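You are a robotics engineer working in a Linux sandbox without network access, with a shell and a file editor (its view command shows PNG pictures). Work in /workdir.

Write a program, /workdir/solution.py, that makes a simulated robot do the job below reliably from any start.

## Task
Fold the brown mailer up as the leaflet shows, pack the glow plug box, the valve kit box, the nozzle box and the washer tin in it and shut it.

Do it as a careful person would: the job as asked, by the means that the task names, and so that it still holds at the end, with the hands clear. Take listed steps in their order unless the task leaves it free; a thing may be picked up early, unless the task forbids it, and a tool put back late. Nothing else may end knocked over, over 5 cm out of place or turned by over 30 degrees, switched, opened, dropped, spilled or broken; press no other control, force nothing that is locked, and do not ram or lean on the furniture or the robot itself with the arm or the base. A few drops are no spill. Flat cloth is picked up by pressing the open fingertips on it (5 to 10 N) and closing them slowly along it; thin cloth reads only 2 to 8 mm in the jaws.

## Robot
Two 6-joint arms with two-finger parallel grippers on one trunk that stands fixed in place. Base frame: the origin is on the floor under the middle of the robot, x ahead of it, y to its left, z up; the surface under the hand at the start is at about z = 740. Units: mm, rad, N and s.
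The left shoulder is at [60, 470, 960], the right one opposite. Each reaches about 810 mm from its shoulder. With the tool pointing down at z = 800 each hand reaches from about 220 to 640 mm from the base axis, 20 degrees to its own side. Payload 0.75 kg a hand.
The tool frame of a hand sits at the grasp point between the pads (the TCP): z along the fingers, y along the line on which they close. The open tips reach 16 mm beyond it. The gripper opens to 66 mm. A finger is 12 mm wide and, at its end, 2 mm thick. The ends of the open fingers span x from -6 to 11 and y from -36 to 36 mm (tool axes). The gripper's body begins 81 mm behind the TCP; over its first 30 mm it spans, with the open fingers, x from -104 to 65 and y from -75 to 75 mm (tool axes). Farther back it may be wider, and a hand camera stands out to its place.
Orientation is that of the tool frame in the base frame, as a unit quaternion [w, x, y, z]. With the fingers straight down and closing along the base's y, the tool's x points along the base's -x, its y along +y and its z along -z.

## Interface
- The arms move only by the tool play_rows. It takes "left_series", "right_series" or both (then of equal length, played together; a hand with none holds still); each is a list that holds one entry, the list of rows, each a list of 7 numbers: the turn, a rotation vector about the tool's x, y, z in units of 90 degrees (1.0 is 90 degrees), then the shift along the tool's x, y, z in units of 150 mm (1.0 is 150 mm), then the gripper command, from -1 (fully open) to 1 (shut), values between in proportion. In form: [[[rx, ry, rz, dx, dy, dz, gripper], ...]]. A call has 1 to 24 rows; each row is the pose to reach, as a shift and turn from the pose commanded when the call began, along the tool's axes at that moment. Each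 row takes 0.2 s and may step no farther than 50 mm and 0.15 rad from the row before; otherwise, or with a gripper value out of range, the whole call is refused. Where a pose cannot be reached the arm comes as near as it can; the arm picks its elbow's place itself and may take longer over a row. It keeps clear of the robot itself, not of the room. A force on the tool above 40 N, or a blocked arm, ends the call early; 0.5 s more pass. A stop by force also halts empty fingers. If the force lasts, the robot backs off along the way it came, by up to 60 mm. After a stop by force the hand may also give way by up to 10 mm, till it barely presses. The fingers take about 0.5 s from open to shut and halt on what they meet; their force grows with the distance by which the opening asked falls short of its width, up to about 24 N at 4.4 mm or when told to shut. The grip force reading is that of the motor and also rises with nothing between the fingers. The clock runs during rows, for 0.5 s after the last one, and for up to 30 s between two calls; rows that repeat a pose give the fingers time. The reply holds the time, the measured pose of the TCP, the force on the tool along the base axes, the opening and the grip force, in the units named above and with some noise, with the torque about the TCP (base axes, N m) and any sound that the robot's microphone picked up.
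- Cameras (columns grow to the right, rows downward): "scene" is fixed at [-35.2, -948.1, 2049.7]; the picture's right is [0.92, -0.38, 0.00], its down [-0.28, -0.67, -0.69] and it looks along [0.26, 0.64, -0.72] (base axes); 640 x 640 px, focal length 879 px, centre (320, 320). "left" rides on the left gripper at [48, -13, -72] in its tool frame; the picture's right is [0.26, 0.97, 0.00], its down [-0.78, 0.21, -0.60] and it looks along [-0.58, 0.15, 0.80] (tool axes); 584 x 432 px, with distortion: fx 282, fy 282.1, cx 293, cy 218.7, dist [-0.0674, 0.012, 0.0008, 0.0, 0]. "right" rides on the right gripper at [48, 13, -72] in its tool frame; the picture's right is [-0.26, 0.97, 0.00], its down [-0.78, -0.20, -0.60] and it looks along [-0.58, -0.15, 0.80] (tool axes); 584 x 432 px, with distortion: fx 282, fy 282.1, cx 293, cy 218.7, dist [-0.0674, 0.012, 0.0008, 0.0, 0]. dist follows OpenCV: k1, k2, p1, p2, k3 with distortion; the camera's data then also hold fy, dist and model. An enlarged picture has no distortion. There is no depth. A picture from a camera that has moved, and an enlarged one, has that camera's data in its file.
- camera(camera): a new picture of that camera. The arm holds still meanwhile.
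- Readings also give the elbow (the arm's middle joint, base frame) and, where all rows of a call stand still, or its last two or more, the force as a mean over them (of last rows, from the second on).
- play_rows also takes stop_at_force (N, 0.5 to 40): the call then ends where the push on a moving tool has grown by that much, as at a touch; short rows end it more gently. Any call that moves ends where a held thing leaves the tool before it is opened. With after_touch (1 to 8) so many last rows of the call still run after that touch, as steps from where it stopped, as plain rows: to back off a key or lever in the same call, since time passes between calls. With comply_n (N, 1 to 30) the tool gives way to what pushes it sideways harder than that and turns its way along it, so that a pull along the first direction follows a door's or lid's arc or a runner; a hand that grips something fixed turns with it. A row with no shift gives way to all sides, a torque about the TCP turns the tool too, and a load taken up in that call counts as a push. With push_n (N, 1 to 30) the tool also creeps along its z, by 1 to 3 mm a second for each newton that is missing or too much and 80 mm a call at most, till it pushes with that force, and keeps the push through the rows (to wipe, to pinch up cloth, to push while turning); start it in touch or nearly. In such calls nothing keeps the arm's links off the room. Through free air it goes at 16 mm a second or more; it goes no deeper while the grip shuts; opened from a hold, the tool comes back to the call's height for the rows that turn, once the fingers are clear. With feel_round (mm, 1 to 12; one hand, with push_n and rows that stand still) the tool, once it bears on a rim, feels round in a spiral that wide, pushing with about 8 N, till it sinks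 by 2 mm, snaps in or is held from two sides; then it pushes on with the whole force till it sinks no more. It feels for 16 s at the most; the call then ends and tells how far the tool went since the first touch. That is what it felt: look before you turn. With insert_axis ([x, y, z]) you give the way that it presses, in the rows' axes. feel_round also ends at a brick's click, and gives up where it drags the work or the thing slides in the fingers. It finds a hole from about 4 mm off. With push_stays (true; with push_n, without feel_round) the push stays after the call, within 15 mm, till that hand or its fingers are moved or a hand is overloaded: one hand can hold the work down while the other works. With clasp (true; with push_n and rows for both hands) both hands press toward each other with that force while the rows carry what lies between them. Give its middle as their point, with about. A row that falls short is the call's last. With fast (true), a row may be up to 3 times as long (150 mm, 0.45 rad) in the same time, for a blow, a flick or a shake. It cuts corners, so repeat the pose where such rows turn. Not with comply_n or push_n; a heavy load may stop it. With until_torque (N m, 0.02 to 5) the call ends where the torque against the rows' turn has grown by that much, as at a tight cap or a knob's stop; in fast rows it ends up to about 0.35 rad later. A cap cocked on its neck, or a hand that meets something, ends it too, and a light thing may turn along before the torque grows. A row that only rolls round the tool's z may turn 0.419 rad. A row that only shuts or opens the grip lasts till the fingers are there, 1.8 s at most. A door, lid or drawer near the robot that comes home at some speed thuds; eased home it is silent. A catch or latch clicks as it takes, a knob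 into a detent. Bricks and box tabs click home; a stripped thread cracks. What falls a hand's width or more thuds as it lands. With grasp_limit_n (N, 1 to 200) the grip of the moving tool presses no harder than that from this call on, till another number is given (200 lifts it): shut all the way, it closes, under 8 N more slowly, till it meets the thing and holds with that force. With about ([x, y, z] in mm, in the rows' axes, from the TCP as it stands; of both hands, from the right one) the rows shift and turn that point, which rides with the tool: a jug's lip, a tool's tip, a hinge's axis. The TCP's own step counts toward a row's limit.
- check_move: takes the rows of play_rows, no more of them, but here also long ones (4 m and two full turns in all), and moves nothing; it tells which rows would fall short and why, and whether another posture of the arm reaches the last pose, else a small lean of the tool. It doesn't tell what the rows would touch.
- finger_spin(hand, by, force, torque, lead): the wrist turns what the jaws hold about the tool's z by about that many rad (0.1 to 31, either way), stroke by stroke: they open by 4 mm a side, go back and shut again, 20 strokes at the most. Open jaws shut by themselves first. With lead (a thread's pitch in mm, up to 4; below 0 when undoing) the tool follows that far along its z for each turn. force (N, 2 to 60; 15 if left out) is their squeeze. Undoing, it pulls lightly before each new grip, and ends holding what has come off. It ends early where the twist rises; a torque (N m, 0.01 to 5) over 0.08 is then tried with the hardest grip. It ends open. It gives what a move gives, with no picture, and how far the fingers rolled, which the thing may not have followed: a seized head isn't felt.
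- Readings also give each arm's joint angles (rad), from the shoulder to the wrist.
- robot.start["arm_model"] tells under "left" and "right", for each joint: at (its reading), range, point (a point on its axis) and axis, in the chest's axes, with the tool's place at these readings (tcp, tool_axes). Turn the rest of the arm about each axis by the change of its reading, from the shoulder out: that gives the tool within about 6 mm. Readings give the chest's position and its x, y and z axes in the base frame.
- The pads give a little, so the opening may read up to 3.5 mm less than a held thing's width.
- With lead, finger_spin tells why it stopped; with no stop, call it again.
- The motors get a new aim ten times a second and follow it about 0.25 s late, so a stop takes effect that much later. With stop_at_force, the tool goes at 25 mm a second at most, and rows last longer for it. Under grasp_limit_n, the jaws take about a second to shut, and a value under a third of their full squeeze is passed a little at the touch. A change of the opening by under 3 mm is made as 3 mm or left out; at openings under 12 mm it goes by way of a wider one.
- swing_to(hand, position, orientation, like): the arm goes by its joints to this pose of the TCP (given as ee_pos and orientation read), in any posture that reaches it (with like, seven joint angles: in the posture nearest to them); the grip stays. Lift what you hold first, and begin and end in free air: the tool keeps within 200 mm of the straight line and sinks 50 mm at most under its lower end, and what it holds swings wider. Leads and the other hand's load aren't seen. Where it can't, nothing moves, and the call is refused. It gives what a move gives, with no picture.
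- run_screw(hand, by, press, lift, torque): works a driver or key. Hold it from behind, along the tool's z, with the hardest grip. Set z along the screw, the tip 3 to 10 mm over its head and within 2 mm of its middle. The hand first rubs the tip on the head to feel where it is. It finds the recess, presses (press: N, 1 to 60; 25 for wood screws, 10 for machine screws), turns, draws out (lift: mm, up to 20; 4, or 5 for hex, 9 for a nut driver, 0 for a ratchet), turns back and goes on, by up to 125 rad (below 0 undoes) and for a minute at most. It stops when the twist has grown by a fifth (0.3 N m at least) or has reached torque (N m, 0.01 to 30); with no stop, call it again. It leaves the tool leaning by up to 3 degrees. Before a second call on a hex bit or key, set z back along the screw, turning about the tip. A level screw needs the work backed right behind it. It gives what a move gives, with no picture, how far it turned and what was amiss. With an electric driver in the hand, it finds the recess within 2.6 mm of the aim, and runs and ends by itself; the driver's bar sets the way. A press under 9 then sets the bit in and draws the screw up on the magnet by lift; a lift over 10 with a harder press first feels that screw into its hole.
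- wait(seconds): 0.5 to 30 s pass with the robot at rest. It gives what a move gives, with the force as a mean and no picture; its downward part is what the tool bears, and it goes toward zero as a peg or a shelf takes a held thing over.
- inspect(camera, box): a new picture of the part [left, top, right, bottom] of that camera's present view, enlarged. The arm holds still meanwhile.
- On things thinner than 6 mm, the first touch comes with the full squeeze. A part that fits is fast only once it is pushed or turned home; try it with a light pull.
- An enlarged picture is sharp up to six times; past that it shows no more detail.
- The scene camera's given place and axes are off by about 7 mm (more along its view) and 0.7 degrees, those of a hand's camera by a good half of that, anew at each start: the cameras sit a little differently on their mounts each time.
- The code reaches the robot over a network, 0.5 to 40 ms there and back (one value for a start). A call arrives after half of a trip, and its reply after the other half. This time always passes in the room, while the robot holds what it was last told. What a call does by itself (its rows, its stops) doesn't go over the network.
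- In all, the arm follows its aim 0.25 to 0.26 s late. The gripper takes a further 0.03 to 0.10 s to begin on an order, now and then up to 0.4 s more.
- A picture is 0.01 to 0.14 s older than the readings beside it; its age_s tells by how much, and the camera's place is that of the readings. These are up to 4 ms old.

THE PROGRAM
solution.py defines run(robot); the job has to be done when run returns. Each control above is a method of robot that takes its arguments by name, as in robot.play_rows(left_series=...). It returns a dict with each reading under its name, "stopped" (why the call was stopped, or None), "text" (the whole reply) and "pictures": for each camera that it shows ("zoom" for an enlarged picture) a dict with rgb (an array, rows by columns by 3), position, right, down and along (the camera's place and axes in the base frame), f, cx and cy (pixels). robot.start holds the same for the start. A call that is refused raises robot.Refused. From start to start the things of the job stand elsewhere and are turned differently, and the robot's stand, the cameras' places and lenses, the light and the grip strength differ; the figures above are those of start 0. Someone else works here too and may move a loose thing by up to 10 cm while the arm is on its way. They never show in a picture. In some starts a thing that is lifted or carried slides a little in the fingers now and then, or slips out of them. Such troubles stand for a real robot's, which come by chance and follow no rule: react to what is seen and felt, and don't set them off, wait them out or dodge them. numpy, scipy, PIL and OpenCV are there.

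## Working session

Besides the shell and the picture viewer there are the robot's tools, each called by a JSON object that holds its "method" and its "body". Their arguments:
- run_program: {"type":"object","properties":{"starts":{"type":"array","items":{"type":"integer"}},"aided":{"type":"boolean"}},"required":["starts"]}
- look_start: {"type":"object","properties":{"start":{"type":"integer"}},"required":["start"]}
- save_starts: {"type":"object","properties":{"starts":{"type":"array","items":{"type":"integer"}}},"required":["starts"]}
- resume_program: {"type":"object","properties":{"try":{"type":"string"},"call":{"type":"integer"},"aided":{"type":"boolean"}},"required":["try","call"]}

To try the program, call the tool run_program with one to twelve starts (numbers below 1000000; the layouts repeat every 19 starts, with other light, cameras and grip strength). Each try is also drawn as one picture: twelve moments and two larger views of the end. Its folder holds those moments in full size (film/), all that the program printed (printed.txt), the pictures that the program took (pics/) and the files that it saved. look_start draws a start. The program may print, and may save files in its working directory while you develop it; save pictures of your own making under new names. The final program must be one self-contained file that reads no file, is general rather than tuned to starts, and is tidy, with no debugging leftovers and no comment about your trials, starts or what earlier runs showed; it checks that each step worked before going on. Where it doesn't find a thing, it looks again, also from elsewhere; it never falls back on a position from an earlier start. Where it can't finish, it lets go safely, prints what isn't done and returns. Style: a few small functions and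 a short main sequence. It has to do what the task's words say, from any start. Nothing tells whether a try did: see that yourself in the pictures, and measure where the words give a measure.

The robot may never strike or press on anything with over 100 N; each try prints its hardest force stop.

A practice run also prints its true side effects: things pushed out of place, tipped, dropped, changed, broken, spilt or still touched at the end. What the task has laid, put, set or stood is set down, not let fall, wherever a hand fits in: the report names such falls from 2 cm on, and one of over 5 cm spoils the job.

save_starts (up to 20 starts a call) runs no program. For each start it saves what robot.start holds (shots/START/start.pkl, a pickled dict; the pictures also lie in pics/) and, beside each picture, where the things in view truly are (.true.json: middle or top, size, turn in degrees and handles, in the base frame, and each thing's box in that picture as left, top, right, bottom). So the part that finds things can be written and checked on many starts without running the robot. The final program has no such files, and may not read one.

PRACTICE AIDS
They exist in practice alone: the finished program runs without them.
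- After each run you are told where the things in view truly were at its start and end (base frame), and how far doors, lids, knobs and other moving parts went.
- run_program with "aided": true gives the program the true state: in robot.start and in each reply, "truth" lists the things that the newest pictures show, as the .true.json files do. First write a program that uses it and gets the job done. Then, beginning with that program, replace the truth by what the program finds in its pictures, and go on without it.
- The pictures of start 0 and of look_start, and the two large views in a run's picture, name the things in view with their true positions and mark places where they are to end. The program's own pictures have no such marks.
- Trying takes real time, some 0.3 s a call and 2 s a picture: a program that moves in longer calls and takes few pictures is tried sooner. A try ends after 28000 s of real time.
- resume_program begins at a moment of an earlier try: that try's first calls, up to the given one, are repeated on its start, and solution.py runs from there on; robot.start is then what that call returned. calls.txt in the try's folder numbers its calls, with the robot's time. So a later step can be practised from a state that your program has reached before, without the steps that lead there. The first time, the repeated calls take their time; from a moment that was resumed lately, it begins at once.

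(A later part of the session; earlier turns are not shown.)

```bash
cd /workdir/dev; cat job.py plan.py
```

```text
def hand(lean=0.0, toward=0.0, spin=0.0):
    """Tool axes: the body leans toward a bearing and, unleaned, the camera's side faces the bearing spin."""
    return turn(Rz(toward) @ vec(0, np.radians(lean), 0)) @ Rz(spin + 180) @ DOWN


class Job(Rig):
    """The robot with what it knows of the mailer."""

    def __init__(self, robot):
        super().__init__(robot)
        self.mailer, self.arm, self.locked = None, self.left, []

    def picture(self, arm):
        view = View(self.robot.camera(camera=arm.name)["pictures"][arm.name])
        R = view.R @ arm.mount[1].T
        arm.raw = arm.solve(view.p - R @ arm.mount[0] + arm.offset, R, arm.raw)[0]
        view.p, view.R = arm.eye(arm.q)
        view.hide_fingers(*arm.pose, arm.opening)
        return view

    def station(self, arm, target, R, distance):
        """The tip's place from which the camera has the target a little above the middle of its picture."""
        return target - R @ (arm.mount[0] + distance * arm.mount[1] @ vec(0, -0.17, 0.985))


def park(job, arm):
    job.swing(arm, REST * (1, arm.side, 1), hand(0, 0, 180))


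def find_mailer(job):
    for arm in job.arms:
        park(job, arm)
    for _ in range(3):
        view = View(job.robot.camera(camera="scene")["pictures"]["scene"])
        rough = search(view, Mailer(None, None), (420, 100), 400, np.arange(-180, 180, 4.0))
        mailer, quality = fit(view, rough, {}, (8, 5, 3, 2), (30, 30, 0.1, 0.012, 0.012, 0.1))
        if quality > 0.45:
            job.mailer = Mailer(mailer.p, Rz(mailer.bearing))
            return
    raise Failed("the flat mailer was not found")


def solve_zeros(arm, sights, first):
    """Fits the joints' zero errors and the mailer's place to the sights."""
    def model(x):
        return Mailer(first.p + vec(*x[6:8], 0) * 50, Rz(x[8] * 10) @ first.R, first.angles)

    def misses(x):
        mailer, out = model(x), [x]
        for raw, p, R in sights:
            p1, R1 = arm.eye(raw + x[:6] * 0.05)
            out += [(p1 + R1 @ p - mailer.at(50, 0)) / 0.8, rotvec(R1 @ R @ mailer.R.T) / 0.004]
        return np.concatenate(out)

    x = least_squares(misses, np.zeros(9), loss="soft_l1", f_scale=2).x
    arm.zero = x[:6] * 0.05
    return model(x), np.abs(misses(x)[9:]).max()


def outlooks(job, arm, count):
    """Joint angles from which the hand's camera sees the blank, as unlike each other as they can be."""
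    found, target = [], job.mailer.at(50, 0)
    for lean, toward, spin, distance in product((0, 20, 38), range(0, 360, 45), range(0, 360, 20), (290, 380)):
        R = hand(lean, toward, spin)
        p = job.station(arm, target, R, distance)
        (q, room), body = arm.solve(p, R), p + BODY @ R.T
        if room > 0.15 and q[4] > 0.3 and p[2] > TABLE + 125 and 230 < body[:, 0].min() and body[:, 0].max() < target[0] + 170:
            found.append((q, distance))
    chosen = []
    while found and len(chosen) < count:
        chosen.append(max(found, key=lambda f: min([np.linalg.norm(f[0] - q) for q in chosen or [arm.q]]) / f[1])[0])
    return sorted(chosen, key=lambda q: q[5])


def calibrate(job, arm):
    """Learns the arm's errors from pictures of the flat blank taken in several postures."""
    sights, views = [], []
    for q in outlooks(job, arm, 7):
        job.swing(arm, *arm.chain(q)[:2], q)
        view = job.picture(arm)
        views.append((view, arm.raw))
        rough = search(view, job.mailer, job.mailer.p, 140, job.mailer.bearing + np.arange(-12, 13, 1.5))
        for reaches in ((24, 16, 10, 6, 4, 3, 2), (40, 30, 24, 16, 10, 6, 4, 3, 2)):
            seen, quality = fit(view, rough, {}, reaches, (20, 20, 15, 0.06, 0.06, 0.06))
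            overlay(view, seen, '%03d' % job.robot.n)
            if quality > QMIN[0]:
                sights.append((arm.raw, view.R.T @ (seen.at(50, 0) - view.p), view.R.T @ seen.R))
                if len(sights) > 2:
                    fit_lens(arm, [v.picture for v, _ in views])
                job.mailer, worst = solve_zeros(arm, sights, job.mailer)
                log('cal', round(quality, 2), job.mailer.p, round(job.mailer.bearing, 1), round(worst, 1), arm.zero*1000)
                break
        else: log('miss', round(quality, 2))
    arm.aim = arm.q
    park(job, arm)
    for view, raw in views:
        view.p, view.R = arm.eye(raw + arm.zero)
    return [view for view, _ in views]


class Bench:
    """A map of the table round the flat blank: its near edge, how far each spot is from other things, and how high these may be."""

    def __init__(self, views, mailer):
        self.corner, seen, green, wood = mailer.p[:2] - 500, 1e-3, 0, 0
        for view in views:
            uv, middle = view.chart(mailer.p, 500, 4), view.chart(mailer.p, 50, 4)
            card = np.median(sample(view.rgb, middle)[sample(view.free, middle) > 0.99], 0)
            (r, g, b), free = np.log(sample(view.rgb, uv) / card + 1e-3).transpose(2, 0, 1), sample(view.free, uv) > 0.99
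            seen = seen + free
            green = green + (free & (np.abs(g - r - 0.45) < 0.2) & (np.abs(b - g) < 0.15) & (g > -1.2))
            wood = wood + (free & (np.abs(g - r) < 0.12) & (np.abs(b - g) < 0.13) & (np.abs(g + 0.3) < 0.45))
        blank, green = np.zeros(seen.shape, "u1"), ndimage.binary_opening(green / seen > 0.5)
        for _, _, _, outline in PANELS.values():
            cv2.fillConvexPoly(blank, np.round([(mailer.at(*p)[:2] - self.corner)[::-1] / 4 for p in outline]).astype("i4"), 1)
        near = ndimage.distance_transform_edt(1 - blank)
        bare = largest(ndimage.binary_fill_holes(ndimage.binary_closing(green | (blank > 0), iterations=3)))
        spots = np.argwhere(bare & green) * 4 + self.corner
        self.inward = min((Rz(a)[:2, 0] for a in np.arange(-40, 40, 0.5)), key=lambda n: np.ptp(np.percentile(spots @ n, [0.3, 4])))
        self.edge = np.percentile(spots @ self.inward, 0.3)
        things = ~bare & (self.support(np.indices(bare.shape).transpose(1, 2, 0) * 4 + self.corner) > 8)
        self.clear = 4 * (ndimage.distance_transform_edt(~things) - ndimage.distance_transform_edt(things))
        self.board = largest(ndimage.binary_opening(things & (wood / seen > 0.5) & (near < 40), iterations=2))
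        self.height = np.where(ndimage.distance_transform_edt(~self.board) < 25, np.clip(-1.5 * self.clear, 12, 34), np.clip(25 - 1.3 * self.clear, 42, 110))

    def support(self, P):
        """How far in from the table's near edge points lie."""
        return P[..., :2] @ self.inward - self.edge

    def read(self, grid, P):
        i = np.round((P[..., :2] - self.corner) / 4).astype(int).clip(0, len(grid) - 1)
        return grid[i[..., 0], i[..., 1]]

    def level(self, p):
        """Notes that nothing higher than the board lies round a place."""
        near = np.linalg.norm(np.indices(self.height.shape).transpose(1, 2, 0) * 4 + self.corner - p[:2], axis=2) < 110
        self.height[near] = 12

    def headroom(self, P):
        """How far points lie from the table, the things on it and the robot's stand."""
        z = P[..., 2] - TABLE
        return np.min([z, np.maximum(P[..., 0] - 190, z - 92), np.maximum(self.read(self.clear, P), z - self.read(self.height, P))], 0)


def get_ready(job):
    """Finds the blank, learns both arms' errors and maps the table."""
    find_mailer(job)
    views, place = calibrate(job, job.right), job.mailer.p
    more = calibrate(job, job.left)
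    job.right.offset = job.mailer.p - place
    for view in views:
        view.p = view.p + job.right.offset
    job.bench = Bench(views + more, job.mailer)


def dots(outline, step=8):
    """Points spread over a panel and along its outline."""
    grid = product(*[np.arange(a + step / 2, b, step) for a, b in zip(outline.min(0), outline.max(0))])
    rim = [p for a, b in zip(outline, np.roll(outline, -1, 0)) for p in np.linspace(a, b, int(np.linalg.norm(b - a) / step) + 1, endpoint=False)]
    return np.array([(*p, 1.5) for p in rim + [p for p in grid if cv2.pointPolygonTest(outline.astype("f4"), p, True) > 3]])


DOTS = [dots(panel[3]) for panel in PANELS.values()]
BLOCKS = np.array([[(-22, 17), (-75, 75), (-115, -88)], [(17, 61), (-25, 25), (-108, -87)],
                   [(-40, 25), (-30, 30), (-265, -113)], [(-115, -40), (-24, 24), (-153, -112)]], "f4")
BODY = np.array([p for block in BLOCKS for p in product(*[np.linspace(a, b, int((b - a) / 60) + 2) for a, b in block])])
HANDS = np.array([hand(lean, toward, spin) for lean in (0, 14, 28, 40, 50, 62, 75) for toward in range(0, 360 if lean else 1, 20 if lean > 20 else 45)
                  for spin in range(0, 360, 15)])


def jaws(gap):
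    """The corners of the fingers."""
    return np.array([(x, s * (y + gap / 2), z) for z, xs, ys in ((0, (-5, 5), (0, 2.4)), (-62, (-28, 20), (5, 27))) for x in xs for y in ys for s in (1, -1)])


def placed(points, p, R):
    return np.asarray(p)[..., None, :] + points @ np.swapaxes(R, -1, -2)


def cloud(mailer, names):
    """Points on those parts of the named panels that stand above the table."""
    P = np.vstack([D @ R.T + t for name, D, R, t in zip(NAMES, DOTS, *mailer.frames()) if name in names] + [UP * 9999])
    return P[P[:, 2] > TABLE + 8]


def seen_from(p, R, P):
    """The x, y and z of points in the tool's axes, for one pose or for many."""
    return [R[..., k].astype("f4") @ P.T.astype("f4") - (R[..., k] * p).sum(-1, keepdims=True).astype("f4") for k in range(3)]


def off_body(p, R, P):
    """How near the points come to the hand's body."""
    x, y, z = seen_from(p, R, P)
    return np.min([np.maximum(np.maximum(abs(x - m[0]) - h[0], abs(y - m[1]) - h[1]), abs(z - m[2]) - h[2]).min(-1)
                   for m, h in zip(BLOCKS.mean(2), np.ptp(BLOCKS, axis=2) / 2)], 0)


def off_fingers(p, R, gap, P):
    """How near the points come to the fingers."""
    far = np.linalg.norm(P - np.reshape(p, (-1, 3)).mean(0), axis=1) - np.ptp(np.reshape(p, (-1, 3)), axis=0).max()
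    x, y, z = seen_from(p, R, P[far <= max(110, far.min())])
    f = (z / -62).clip(0, 1)
    return np.maximum(np.maximum(abs(x + 4 * f) - 5 - 19 * f, abs(abs(y) - gap / 2 - 1.2 - 14.8 * f) - 1.2 - 9.8 * f), abs(z + 44) - 44).min(-1)


def crowding(job, arm, p, R, gap, mailer, touched=(), berth=5, shared=True):
    """A cost for each pose that grows as the hand nears the room's things, the other hand and panels it is not to touch."""
    other, wide = job.right if arm is job.left else job.left, min(3.2 * berth, max(16, berth))
    rival = placed(np.vstack([BODY, jaws(other.opening)]), *other.pose) + 9999 * (not shared)
    clear = [(job.bench.headroom(placed(BODY, p, R)).min(-1) - 4) / 18,
             job.bench.headroom(placed(jaws(gap), p, R)).min(-1) / berth + 1.2 * (berth < 6),
             np.minimum(off_body(p, R, rival), off_fingers(p, R, gap, rival)) / 25 - 0.5,
             off_body(p, R, cloud(mailer, NAMES)[::2]) / wide - 0.4,
             off_fingers(p, R, gap, cloud(mailer, set(NAMES) - set(touched))) / berth - 0.3]
    CLEAR[:] = clear
    return 4 * (1 - np.min(clear, 0).clip(-1, 1)) ** 2


def strain(q, room):
    """A cost that grows as the arm nears the limits of its joints or a straight wrist."""
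    bend = q[..., 4]
    return np.max([0.2 * (bend < 0), 1 - room / 0.5, 1 - abs(bend) / 0.7, 99 * ((room < 0.08) | (abs(bend) < 0.2))], 0)


def choose(job, arm, build, options, touched=()):
    """The option that suits the arm best, with the joint angles it begins at. Each option begins with its own cost."""
    best = (6, None, None)
    for (own, *option), bend in product(sorted(options), (1, -1)):
        if own >= best[0]:
            break
        ways, mailers = build(*option)
        solved = [arm.solve(p, R, np.full(6, bend)) for p, R, *_ in ways]
        cost = own + max(strain(*s) for s in solved) + 9 * (np.abs(np.diff([q for q, _ in solved], axis=0)) > 1.3).any()
        if cost < best[0] and (cost := cost + max(crowding(job, arm, *w[:3], m, touched) for w, m in zip(ways, mailers))) < best[0]:
            best = (cost, option, solved[0][0])
    log('choose', round(best[0], 2), best[1])
    if best[0] > 4: explain(job, arm, build, ([best[1]] if best[1] else []) + [o[1:] for o in sorted(options)[:2]], touched)
    if best[1] is None:
        raise Failed(f"the {arm.name} hand has no way to get there")
    return best[1:]


def thread(job, arm, stages, touched=()):
    """Picks one of HANDS for each stage (positions, own costs, opening, mailer), so that the arm passes easily through them all."""
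    total, before, picks = np.zeros(1), None, []
    for p, own, gap, mailer in stages:
        q, room = map(np.concatenate, zip(*[arm.solve(p, HANDS, np.full(6, bend)) for bend in (1, -1)]))
        cost = np.tile(own, 2) + strain(q, room)
        index = np.flatnonzero(cost < cost.min() + 6)
        q, cost, index = q[index], cost[index], index % len(HANDS)
        once, again = np.unique(index, return_inverse=True)
        cost += crowding(job, arm, p[once], HANDS[once], gap, mailer, touched)[again]
        step = np.zeros((len(q), 1)) if before is None else cdist(q, before, "sqeuclidean")
        step = total + 1.5 * step + 4 * step ** 2
        picks.append((index, step.argmin(1), q, cost))
        total, before = cost + step.min(1), q
    k, chosen = total.argmin(), []
    for index, back, q, cost in picks[::-1]:
        chosen.insert(0, (HANDS[index[k]], q[k], cost[k]))
        k = back[k]
    log('thread', round(total.min(), 2), [(round(float(c[2]), 1), *leaning(job, c[0])) for c in chosen])
    return total.min() / len(stages), [c[0] for c in chosen], chosen[0][1]


def go(job, arm, q, laden=False):
    """Takes the hand to joint angles above the work, by the lowest clear way."""
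    def leg(a, b, step):
        n = int(max(np.abs(b - a)[:5] @ vec(500, 500, 400, 200, 240), np.abs(b - a).sum() * 200) / step) + 1
        return [a + (b - a) * k / n for k in range(1, n + 1)]

    def path(lift, step):
        a, b = np.clip([arm.aim - lift, q - lift], *(arm.limits + (0.08, -0.08)).T + arm.zero)
        return leg(arm.aim, a, step / 2) + leg(a, b, step) + leg(b, q, step / 2)

    def crowded(lift):
        p, R = map(np.array, zip(*[arm.chain(a)[:2] for a in path(lift, 40)]))
        return crowding(job, arm, p, R, 66, job.mailer, (), 25 + 10 * laden).sum() + lift[1] * (1 + 9 * laden)

    mark(job, str(job.robot.n), True)
    lift = min((vec(0, a, -a * b, 0, 0, 0) for a, b in ((0, 0), (0.12, 0), (0.25, 0), (0.4, 0), (0.3, 0.5), (0.55, 0.5))), key=crowded)
    log('go', lift[1:3], round(crowded(lift), 1), len(path(lift, 70)))
    rows = [(a, arm.gap if k < 2 or laden else 66, np.zeros(3)) for k, a in enumerate(path(lift, 70 - 30 * laden) + [q] * 2)]
    job.play(arm, rows, fast=True)
```

```bash
cd /workdir/dev; cat fold.py sides.py
```

```text
def loose(job):
    return [name for name, angle in job.mailer.angles.items() if angle > 3 and name not in job.locked]


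def refit(job, view, mailer, spread):
    m, quality = fit(view, mailer, dict.fromkeys(loose(job), 6), (20, 12, 7, 4, 3, 2), spread)
    log('look', round(quality, 2), view.matched[1].sum(), job.mailer.R.T @ (m.p - job.mailer.p), round(m.bearing - job.mailer.bearing, 1))
    overlay(view, m, '%03d' % job.robot.n)
    return m, quality


def look(job, arm):
    """Sets the mailer's place right by what the hand sees from where it is. Tells whether the mailer may still be there."""
    view = job.picture(arm)
    mailer, quality = refit(job, view, job.mailer, (5, 5, 2, 0.008, 0.008, 0.02))
    if quality > 0.45:
        job.mailer = mailer
    return quality > 0.25 or len(view.matched[0]) < 60 or FAKE(job)


def arrive(job, arm, q):
    go(job, arm, q)
    if not look(job, arm):
        raise Failed("the mailer is not where it was")


def vantage(job, arm, names, tried):
    """Takes the hand to a new place from which its camera sees the mailer well, and the named panels best."""
    def worth(k):
        view.p, view.R = arm.eye(q[k])
        seen, clear = visible(view, job.mailer, among)
        uv = view.project(P)
        n = (view.project(P + cross(out, normal)) - uv)[:, ::-1] * (1, -1)
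        J = ((view.project(nudged) - uv) * n).sum(2) * seen * (0.3 + clear) / (np.linalg.norm(n, axis=1) + 1e-6)
        doubt = np.diag(np.linalg.inv(J @ J.T / 16 + np.eye(len(J))))[:3 + len(names)]
        return -np.log(doubt + 0.015).sum() - cost[k]

    view, among = View(job.robot.start["pictures"][arm.name], arm.eye(arm.q)), slice(None, None, 3)
    view.hide_fingers(*arm.pose, 66)
    (P, out, normal), angles = (a[among] for a in job.mailer.rim(view.p)), job.mailer.angles
    nudged = np.array([job.mailer.bent({name: angles.get(name, 0) + 4}).rim(view.p)[0][among] for name in dict.fromkeys(["dx", "dy", "turn", *names, *loose(job)])])
    target = np.mean([P.mean(0)] + [job.mailer.frame(name)[0] for name in names], 0)
    p = job.station(arm, target, HANDS, 290)
    q, room = arm.solve(p, HANDS, arm.aim)
    cost = strain(q, room) + np.linalg.norm(q - arm.aim, axis=1) / 6 + crowding(job, arm, p, HANDS, 66, job.mailer, (), 30)
    cost += sum((2 - np.linalg.norm(p + HANDS @ arm.mount[0] - eye, axis=1) / 90).clip(0, 1) * 3 for eye in tried)
    usable = np.flatnonzero(cost < cost.min() + 1)
    go(job, arm, q[max(usable[::len(usable) // 60 + 1], key=worth)])


def survey(job, arm, *names):
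    """Finds the mailer's place anew from a good viewpoint, and measures the named creases."""
    tried, half = [], 36
    for _ in range(5):
        vantage(job, arm, names, tried)
        view, scores = job.picture(arm), {}
        tried.append(view.p)
        mailer = locate(view, job.mailer, half, np.arange(-half, half + 1, 12) / 3)
        mailer = fit(view, mailer, {}, (10, 6, 4, 3), (10, 10, 2, 0.008, 0.008, 0.05))[0]
        for name in names:
            angle, scores[name] = gauge(view, mailer, name); log('gauge', name, angle, round(scores[name], 1), T(job, name)[name])
            if scores[name] > 2:
                mailer.angles[name] = angle
        mailer, quality = refit(job, view, mailer, (5, 5, 2, 0.008, 0.008, 0.02))
        if quality > 0.45:
            job.mailer, names = mailer, [name for name in names if scores[name] <= 2]
            if not names:
                return
        half = 12 if quality > 0.45 else 108
    raise Failed("the mailer could not be made out")


def lever(job, name, spots):
    """With one fingertip pressed down behind the crease and the other at the panel's edge, the hand rolls and raises the panel."""
    def pose(place, roll, gap=66, up=0, press=0, squeeze=0, out=0):
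        (spot, spin, pitch), (p, R) = place, job.mailer.bent({name: 0}).frame(name)
        axes = Ry(-roll) @ Rx(pitch) @ Rz(spin) @ DOWN
        tip = vec(out - back, spot, 1.5 + up + abs(pitch) / 12) + gap / 2 * np.sign(axes[0, 1]) * axes[:, 1] * (1, -1, 1)
        return p + R @ (tip + fix), R @ axes, gap - squeeze, -press * UP

    def build(most, *place):
        return ([pose(place, 0, up=60)] + [pose(place, roll, gap, 4 * (roll < 0)) for roll in (-7, most / 2, most)],
                [job.mailer.bent({name: start + most * k / 2}) for k in (0, 0, 1, 2)])

    def tips():
        (p, R), (crease, axes) = arm.pose, job.mailer.bent({name: 0}).frame(name)
        return sorted(((p + s * arm.opening / 2 * R[:, 1] - crease) @ axes for s in (1, -1)), key=lambda tip: tip[0])

    def touch(roll, up, out):
        job.move(arm, (None, None, None, np.zeros(3)), *[pose(place, roll, 66, up + z, press, out=out) for z, press in ((5, 0), (0, 0), (0, 9))], step=4, rest=1)
        return tips()

    arm, start, fix, level = job.arm, job.mailer.angles[name], np.zeros(3), 0.5
    span = width(name) * np.cos(np.radians(start)) + start / 40
    back = min(12, 62 - span - start / 12)
    gap = back + span
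    options = [((50 - most + abs(skew) + abs(pitch) / 2) / 10, most, spot, spin + skew, pitch)
               for most, spot, spin, skew, pitch in product((50, 44, 38), spots, (90, -90), (0, -10, 10), (0, -8, 8, -16, 16))]
    (most, *place), like = choose(job, arm, build, options, [name])
    arrive(job, arm, arm.solve(*pose(place, -2, up=25 + start)[:2], like)[0])
    job.move(arm, pose(place, 0, up=10, out=6))
    table = touch(-7, 5, 6)[1][2] if start < 4 else None
    for _ in range(3):
        miss = touch(5, 0, 0)[0][0] + back
        if abs(miss) < 1.3 + start / 20:
            break
        fix[0] -= miss
    job.move(arm, pose(place, 3, press=24), pose(place, level, press=24), step=4, rest=1)
    for _ in range(3 * (start < 4)):
        height = tips()[1][2] - table; log('lifter', np.array([miss, level, height]))
        if 0.2 < height < 1.3:
            break
        level += 0.75 - height
        job.move(arm, pose(place, level, press=24), rest=1)
    job.move(arm, pose(place, level, gap, 0, 24, 7), step=2, rest=3, grasp_limit_n=8); dbg(job, 'shut')
    job.move(arm, *[pose(place, roll, gap, 0, 24, 7) for roll in np.linspace(0, most, 13)[1:]], step=8, rest=2); dbg(job, 'peak')
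    job.move(arm, pose(place, most / 2, gap, 0, 12), pose(place, most / 2, press=6), rest=1, step=10, grasp_limit_n=200)
    job.move(arm, pose(place, most / 4), pose(place, 0, up=8), pose(place, 0, up=62))
    return min(start + 18, 36)


def press(job, arm, spot, lean, force, touched=()):
    """Presses the shut fingers down on a spot of the mailer, if it can be with the hand leaning that far toward the mailer's left."""
    def point(R, up):
        return job.mailer.at(*spot) + np.multiply.outer(up + np.abs(R[..., 2, :]) @ (5, 2.4, 0), UP)

    own = (1 + HANDS[..., 2] @ job.mailer.R @ Rx(-lean)[:, 2]) * (2 if lean else 8)
    _, (_, R), like = thread(job, arm, [(point(HANDS, up), own, min(up, 66), job.mailer) for up in (80, 0)], touched)
    arrive(job, arm, like)
    job.move(arm, (None, None, 0), (), (point(R, 20), R), (point(R, 6),), step=20)
    job.move(arm, (point(R, 0),), (None, None, 0, -force * UP), step=4, rest=2)


def pin(job, arm, side, force):
    """Holds the box down with both fingers laid across the top of a finished side wall."""
    def pose(lean, skew, spin, up=0, press=0):
        R = job.mailer.R @ hand(lean, 90 * s + skew, 90 * s + skew + spin)
        return job.mailer.at(-14, 82 * s, 65.5 + up), R, 48, -press * UP

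    s = 1 if side == "L" else -1
    options = [(abs(lean - 62) / 15 + abs(skew) / 15, lean, skew, spin) for lean in (62, 55, 48) for skew in (0, -8, 8) for spin in (0, 180)]
    option, like = choose(job, arm, lambda *o: ([pose(*o, 55), pose(*o)], [job.mailer] * 2), options, job.locked)
    arrive(job, arm, like)
    job.move(arm, pose(*option, 6), step=15)
    job.move(arm, pose(*option), pose(*option, 0, force), step=3, rest=2); show(job, 'pin', arm)


def let_go(job, arm):
    p, R = arm.chain(arm.aim)[:2]
    job.move(arm, (p, R, None, np.zeros(3)), (p + 3 * UP,), (p + 10 * UP,), (p + 90 * UP,))


def withdraw(job, arm, distance):
    """Draws the hand back along its fingers, or as nearly so as the arm can."""
    p, R = arm.chain(arm.aim)[:2]
    for way in (-R[:, 2], (UP - R[:, 2]) / 1.7, UP):
        with suppress(Failed):
            return job.move(arm, (p - 15 * R[:, 2],), (p + distance * way,))


def steps(course, size):
    """Crease angles along a course, which gives a list of angles for each crease, at most size degrees apart."""
    keys = np.array(list(course.values()), float).T
    rows = [keys[:1]] + [np.linspace(a, b, int(np.abs(b - a).max() / size) + 2)[1:] for a, b in zip(keys, keys[1:])]
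    return [dict(zip(course, row)) for row in np.vstack(rows)]


def twist(job, name, grips, course, touched=()):
    """Grips a panel by its faces and takes the creases along a course. Grips are (cost, u, v, slant in the panel's plane)."""
    def pose(angles, u, v, slant, flip, gap=0, out=0):
        p, R = job.mailer.bent(angles).frame(name)
        axes = R @ Rz(slant) @ Ry(-90) @ Rz(90 * flip)
        return p + R @ vec(u, v, 0) - out * axes[:, 2], axes, gap

    def astride(out, u, v, *rest):
        R, (p, axes) = pose(states[0], u, v, *rest)[1], job.mailer.frame(name)
        spread = (width(name) - u) * axes[:, 0] @ R[:, 1]
        return p + axes @ vec(u, v, 0) + R @ vec(0, spread / 2, out * (u - width(name) - 25)), R, abs(spread) + 26

    def build(*grip):
        return [astride(1.3, *grip), astride(0, *grip)] + [pose(s, *grip) for s in states], [job.mailer.bent(s) for s in [{}, {}] + states]

    arm, states = job.arm, steps(course, 28)
    grip, like = choose(job, arm, build, [(*g, flip) for g in grips for flip in (1, -1)], [name, *touched])
    arrive(job, arm, like)
    job.move(arm, astride(1, *grip), astride(0, *grip), step=12)
    job.move(arm, pose(states[0], *grip, 16), step=5, rest=1)
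    job.move(arm, pose(states[0], *grip), rest=3, grasp_limit_n=200); log('gripped', arm.opening)
    for part in np.array_split(steps({k: v[:-1] for k, v in course.items()}, 6), PARTS[0]):
        job.move(arm, *[pose(s, *grip) for s in part], step=10); log(np.array(list(part[-1].values())))
    job.move(arm, (), rest=5)
    job.move(arm, *[pose(s, *grip) for s in steps({k: v[-2:] for k, v in course.items()}, 9)], pose(states[-1], *grip, 30), rest=2)
    job.move(arm, pose(states[-1], *grip, 30, 100 - grip[0]))
    job.mailer = job.mailer.bent(states[-1])


def drag(job, target):
    """Slides the mailer to a place with both fingertips pressed on its base."""
    def pose(f, x, y, lean, toward, spin, up=0, press=0):
        m = between(job.mailer, target, f)
        return m.at(x, y, 3 + up + 5 * np.sin(np.radians(lean))), m.R @ hand(lean, toward, toward + spin), 66, -press * UP

    def build(*option):
        ways = [pose(0, *option, 80)] + [pose(f, *option) for f in np.linspace(0, 1, 5)] + [pose(1, *option, 80)]
        return ways, [between(job.mailer, target, f) for f in (0, 0, 0.25, 0.5, 0.75, 1, 1)]

    arm = job.arm
    option, like = choose(job, arm, build, [(lean / 60, 0, 0, lean, toward, spin) for lean in (0, 12, 24) for toward in range(0, 360, 30) for spin in (0, 180)])
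    arrive(job, arm, like)
    job.move(arm, pose(0, *option, 5))
    job.move(arm, pose(0, *option), pose(0, *option, 0, 10), step=4, rest=1)
    job.move(arm, *[pose(f, *option, 0, 10) for f in np.linspace(0, 1, 9)[1:]], step=10, rest=1)
    let_go(job, arm)
    job.mailer = target
    look(job, arm)


def between(a, b, f):
    return Mailer(a.p + f * (b.p - a.p), turn(f * rotvec(b.R @ a.R.T)) @ a.R, a.angles)


def against(mailer, name, u, v, R):
    """Where the shut fingers touch a panel's outer face u from its crease, or else its far edge, and how steeply they meet that edge."""
    (p, axes), far = mailer.frame(name), width(name)
    x, y, z = np.moveaxis(axes.T @ R, -1, 0)
    ahead = cross(vec(0, 1, 0), z) / (np.hypot(z[..., :1], z[..., 2:]) + 1e-6)
    half = lambda way, k: abs((x * way).sum(-1, keepdims=True)) * (5 + 0.3 * k) + abs((y * way).sum(-1, keepdims=True)) * (2.4 + 0.4 * k)
    tip, flank = (half(ahead, k) * ahead - k * z for k in (0, far - u))
    steep = np.arctan2((flank - tip)[..., 2:], (flank - tip)[..., :1]).clip(0)
    local = np.where(steep > 0, vec(far, 0, 0) - flank * (1, 0, 1), (u - tip) * (1, 0, 0) - half(UP, 0) * UP)
    return p + (local + vec(0, v, -1.5)) @ axes.T, steep[..., 0]


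def sweep(job, name, spots, course, release, touched=(), dwell=3):
    """Pushes a panel's outer face along a course with the shut fingers, and eases it back to the share release of the way.

    Spots are (cost, u, v); like the creases' angles, u and v may be lists of values along the way."""
    def state(f, spot):
        now = lambda values: np.interp(f, np.linspace(0, 1, np.size(values)), np.ravel(values))
        return job.mailer.bent({k: now(v) for k, v in course.items()}), name, *map(now, spot)

    def stage(m, *spot, out=0):
        p, steep = against(m, *spot, HANDS)
        return p - out * HANDS[..., 2], steep + (0.5 - off_fingers(p, HANDS, 0, cloud(m, [name, *touched]))).clip(0) / 2, min(out, 66), m

    def route(own, *spot):
        cost, hands, like = thread(job, arm, [stage(*state(0, spot), out=70)] + [stage(*state(f, spot)) for f in keys], [name, *touched])
        return own + cost, spot, Slerp(keys, Rotation.from_matrix(hands[1:])), like

    def pose(f, off=0, out=0):
        R, (m, *rest) = hands(f).as_matrix(), state(f, spot)
        return against(m, *rest, R)[0] - off * m.frame(name)[1][:, 2] * (1, 1, 0) - out * R[:, 2], R, 0, -m.angles.get("press", 0) * UP

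    arm, span = job.arm, sum(np.abs(np.diff(v)).sum() for v in course.values())
    keys, fine = (np.linspace(0, 1, int(span / size) + 2) for size in (16, 6))
    cost, spot, hands, like = min((route(*s) for s in spots), key=lambda r: r[0])
    if cost > 4:
        raise Failed(f"the {arm.name} hand has no way to fold the {name}")
    log('clearance', int(min([off_body(*pose(f)[:2], cloud(state(f, spot)[0], NAMES)) for f in fine])), round(cost, 2))
    arrive(job, arm, like)
    job.move(arm, (None, None, 0), (), (), pose(0, 4, 20), pose(0, 4), step=14)
    for part in np.array_split(fine, PARTS[0]):
        job.move(arm, *map(pose, part), step=15); dbg(job, 'sweep')
        if 'parts' in DEBUG: show(job, ''); cam(job)
    job.take(job.robot.wait(seconds=dwell)); dbg(job, 'peak')
    job.move(arm, *map(pose, fine[fine > release][::-2]), pose(release, 4), step=20)
    withdraw(job, arm, 70)


def roll_over(job, side):
    """One finger bends the inner wall over the ears while the other backs the outer wall, till the two walls are pinched together."""
    def state(row):
        return job.mailer.bent(dict(zip(names, row)))

    def pose(row, v, pitch, flip, out=0):
        (p, R), (foot, wall) = state(row).frame(names[2]), state(row).frame(names[0])
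        axes = job.mailer.R @ Rz(90 if side == "L" else -90) @ Ry(row[4]) @ Rx(pitch)
        across = axes[:, 0]
        tip = p + R @ vec(row[3], v, -1.5 + 2.4 * min(0, R[:, 2] @ across))
        gap = min(66, ((tip - foot) @ wall[:, 2] + 1.5) / max(0.01, -wall[:, 2] @ across) + row[5])
        return tip + across * gap / 2 + out * axes[:, 2], axes @ Rz(90 * flip) @ DOWN, gap

    def build(*option):
        return [pose(course[0], *option, 50)] + [pose(row, *option) for row in course], [job.mailer, *map(state, course)]

    arm, names = job.arm, [part + side for part in ("outer", "top", "inner")]
    outer, top, inner = (job.mailer.angles[name] for name in names)
    course = np.array([(outer - 6, top, inner, 36, 50, 12), (outer + 5, 62, 40, 36, 50, 9), (outer + 15, 62, 40, 36, 42, 0), (89, 62, 40, 38, 22, 0),
                       (90, 80, 52, 38, 4, 0), (90, 88, 62, 38, -4, 0), (90, 85, 80, 36, -4, 0), (90, 78, 99, 35, 0, 0)])
    option, like = choose(job, arm, build, [(abs(v) / 30 + abs(pitch) / 30, v, pitch, flip) for v, pitch, flip in
                                            product((0, -12, 12), (0, -10, 10, -20, 20, -30, 30), (1, -1))], names + ["front ear" + side, "back ear" + side])
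    arrive(job, arm, like)
    job.move(arm, pose(course[0], *option), step=15)
    fine = np.vstack([np.linspace(a, b, 5)[1:] for a, b in zip(course, course[1:])])
    for part in np.array_split(fine, PARTS[0]):
        job.move(arm, *[pose(row, *option) for row in part], step=10)
        if 'parts' in DEBUG: show(job, '')
    job.heard = ""
    for _ in range(3):
        job.move(arm, *[(*pose(course[-1] + vec(0, 0, 0, 0, roll, 0), *option)[:2], 0, -force * UP) for roll, force in ((0, 0), (14, 5), (0, 10), (-10, 10), (0, 10))], step=5)
        show(job, 'pinch')
        if "click" in job.heard:
            break
    job.move(arm, (None, None, 0, 0 * UP))
    job.move(arm, (None, None, 40), rest=2)
    job.move(arm, (*pose(course[-1], *option, 80)[:2], 66))
    job.mailer = state((90, 90, 90))


def until(job, name, least, action, *arguments):
    """Repeats an action, which tells the angle it should leave, till the camera shows a crease bent far enough."""
    for _ in range(5):
        if job.mailer.angles[name] < least:
            job.mailer.angles[name] = action(job, name, *arguments)
            survey(job, job.arm, name)
    if job.mailer.angles[name] < least:
        raise Failed(f"the {name} panel does not stay folded")


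def fold_ear(job, name, v):
    sweep(job, name, [(0, (41, 38), v)], {name: (job.mailer.angles[name] - 14, 160)}, 0.5)
    return 88


def fold_side(job, side):
    s, names = 1 if side == "L" else -1, [part + side for part in ("outer", "top", "inner")]
    course = lambda *rows: dict(zip(names, zip(*rows)))
    grips = lambda u: [(abs(slant) / 40 + abs(v) / 40, u, v, slant) for slant in (0, -12, 12, -24, 24, -36, 36) for v in (0, -15, 15)]
    until(job, names[2], 27, lever, (0, -4, 4))
    for ear, v in (("back ear", 16), ("front ear", -16)):
        until(job, ear + side, 80, fold_ear, s * v)
    twist(job, names[2], grips(37), course((2, 6, 62), (45, 6, 50), (92, 3, 28), (46, 2, 36)))
    twist(job, names[2], grips(-11), course((62, 0, 3), (42, 60, 0), (34, 94, 0), (64, 58, 0), (48, 48, 10)), names)
    job.mailer.angles.update(zip(names, (45, 44, 21)))
    roll_over(job, side)
    job.locked += names + ["front ear" + side, "back ear" + side]
    press(job, job.arm, (0, s * 87.5, 62), 0, 24, job.locked); let_go(job, job.arm)
```

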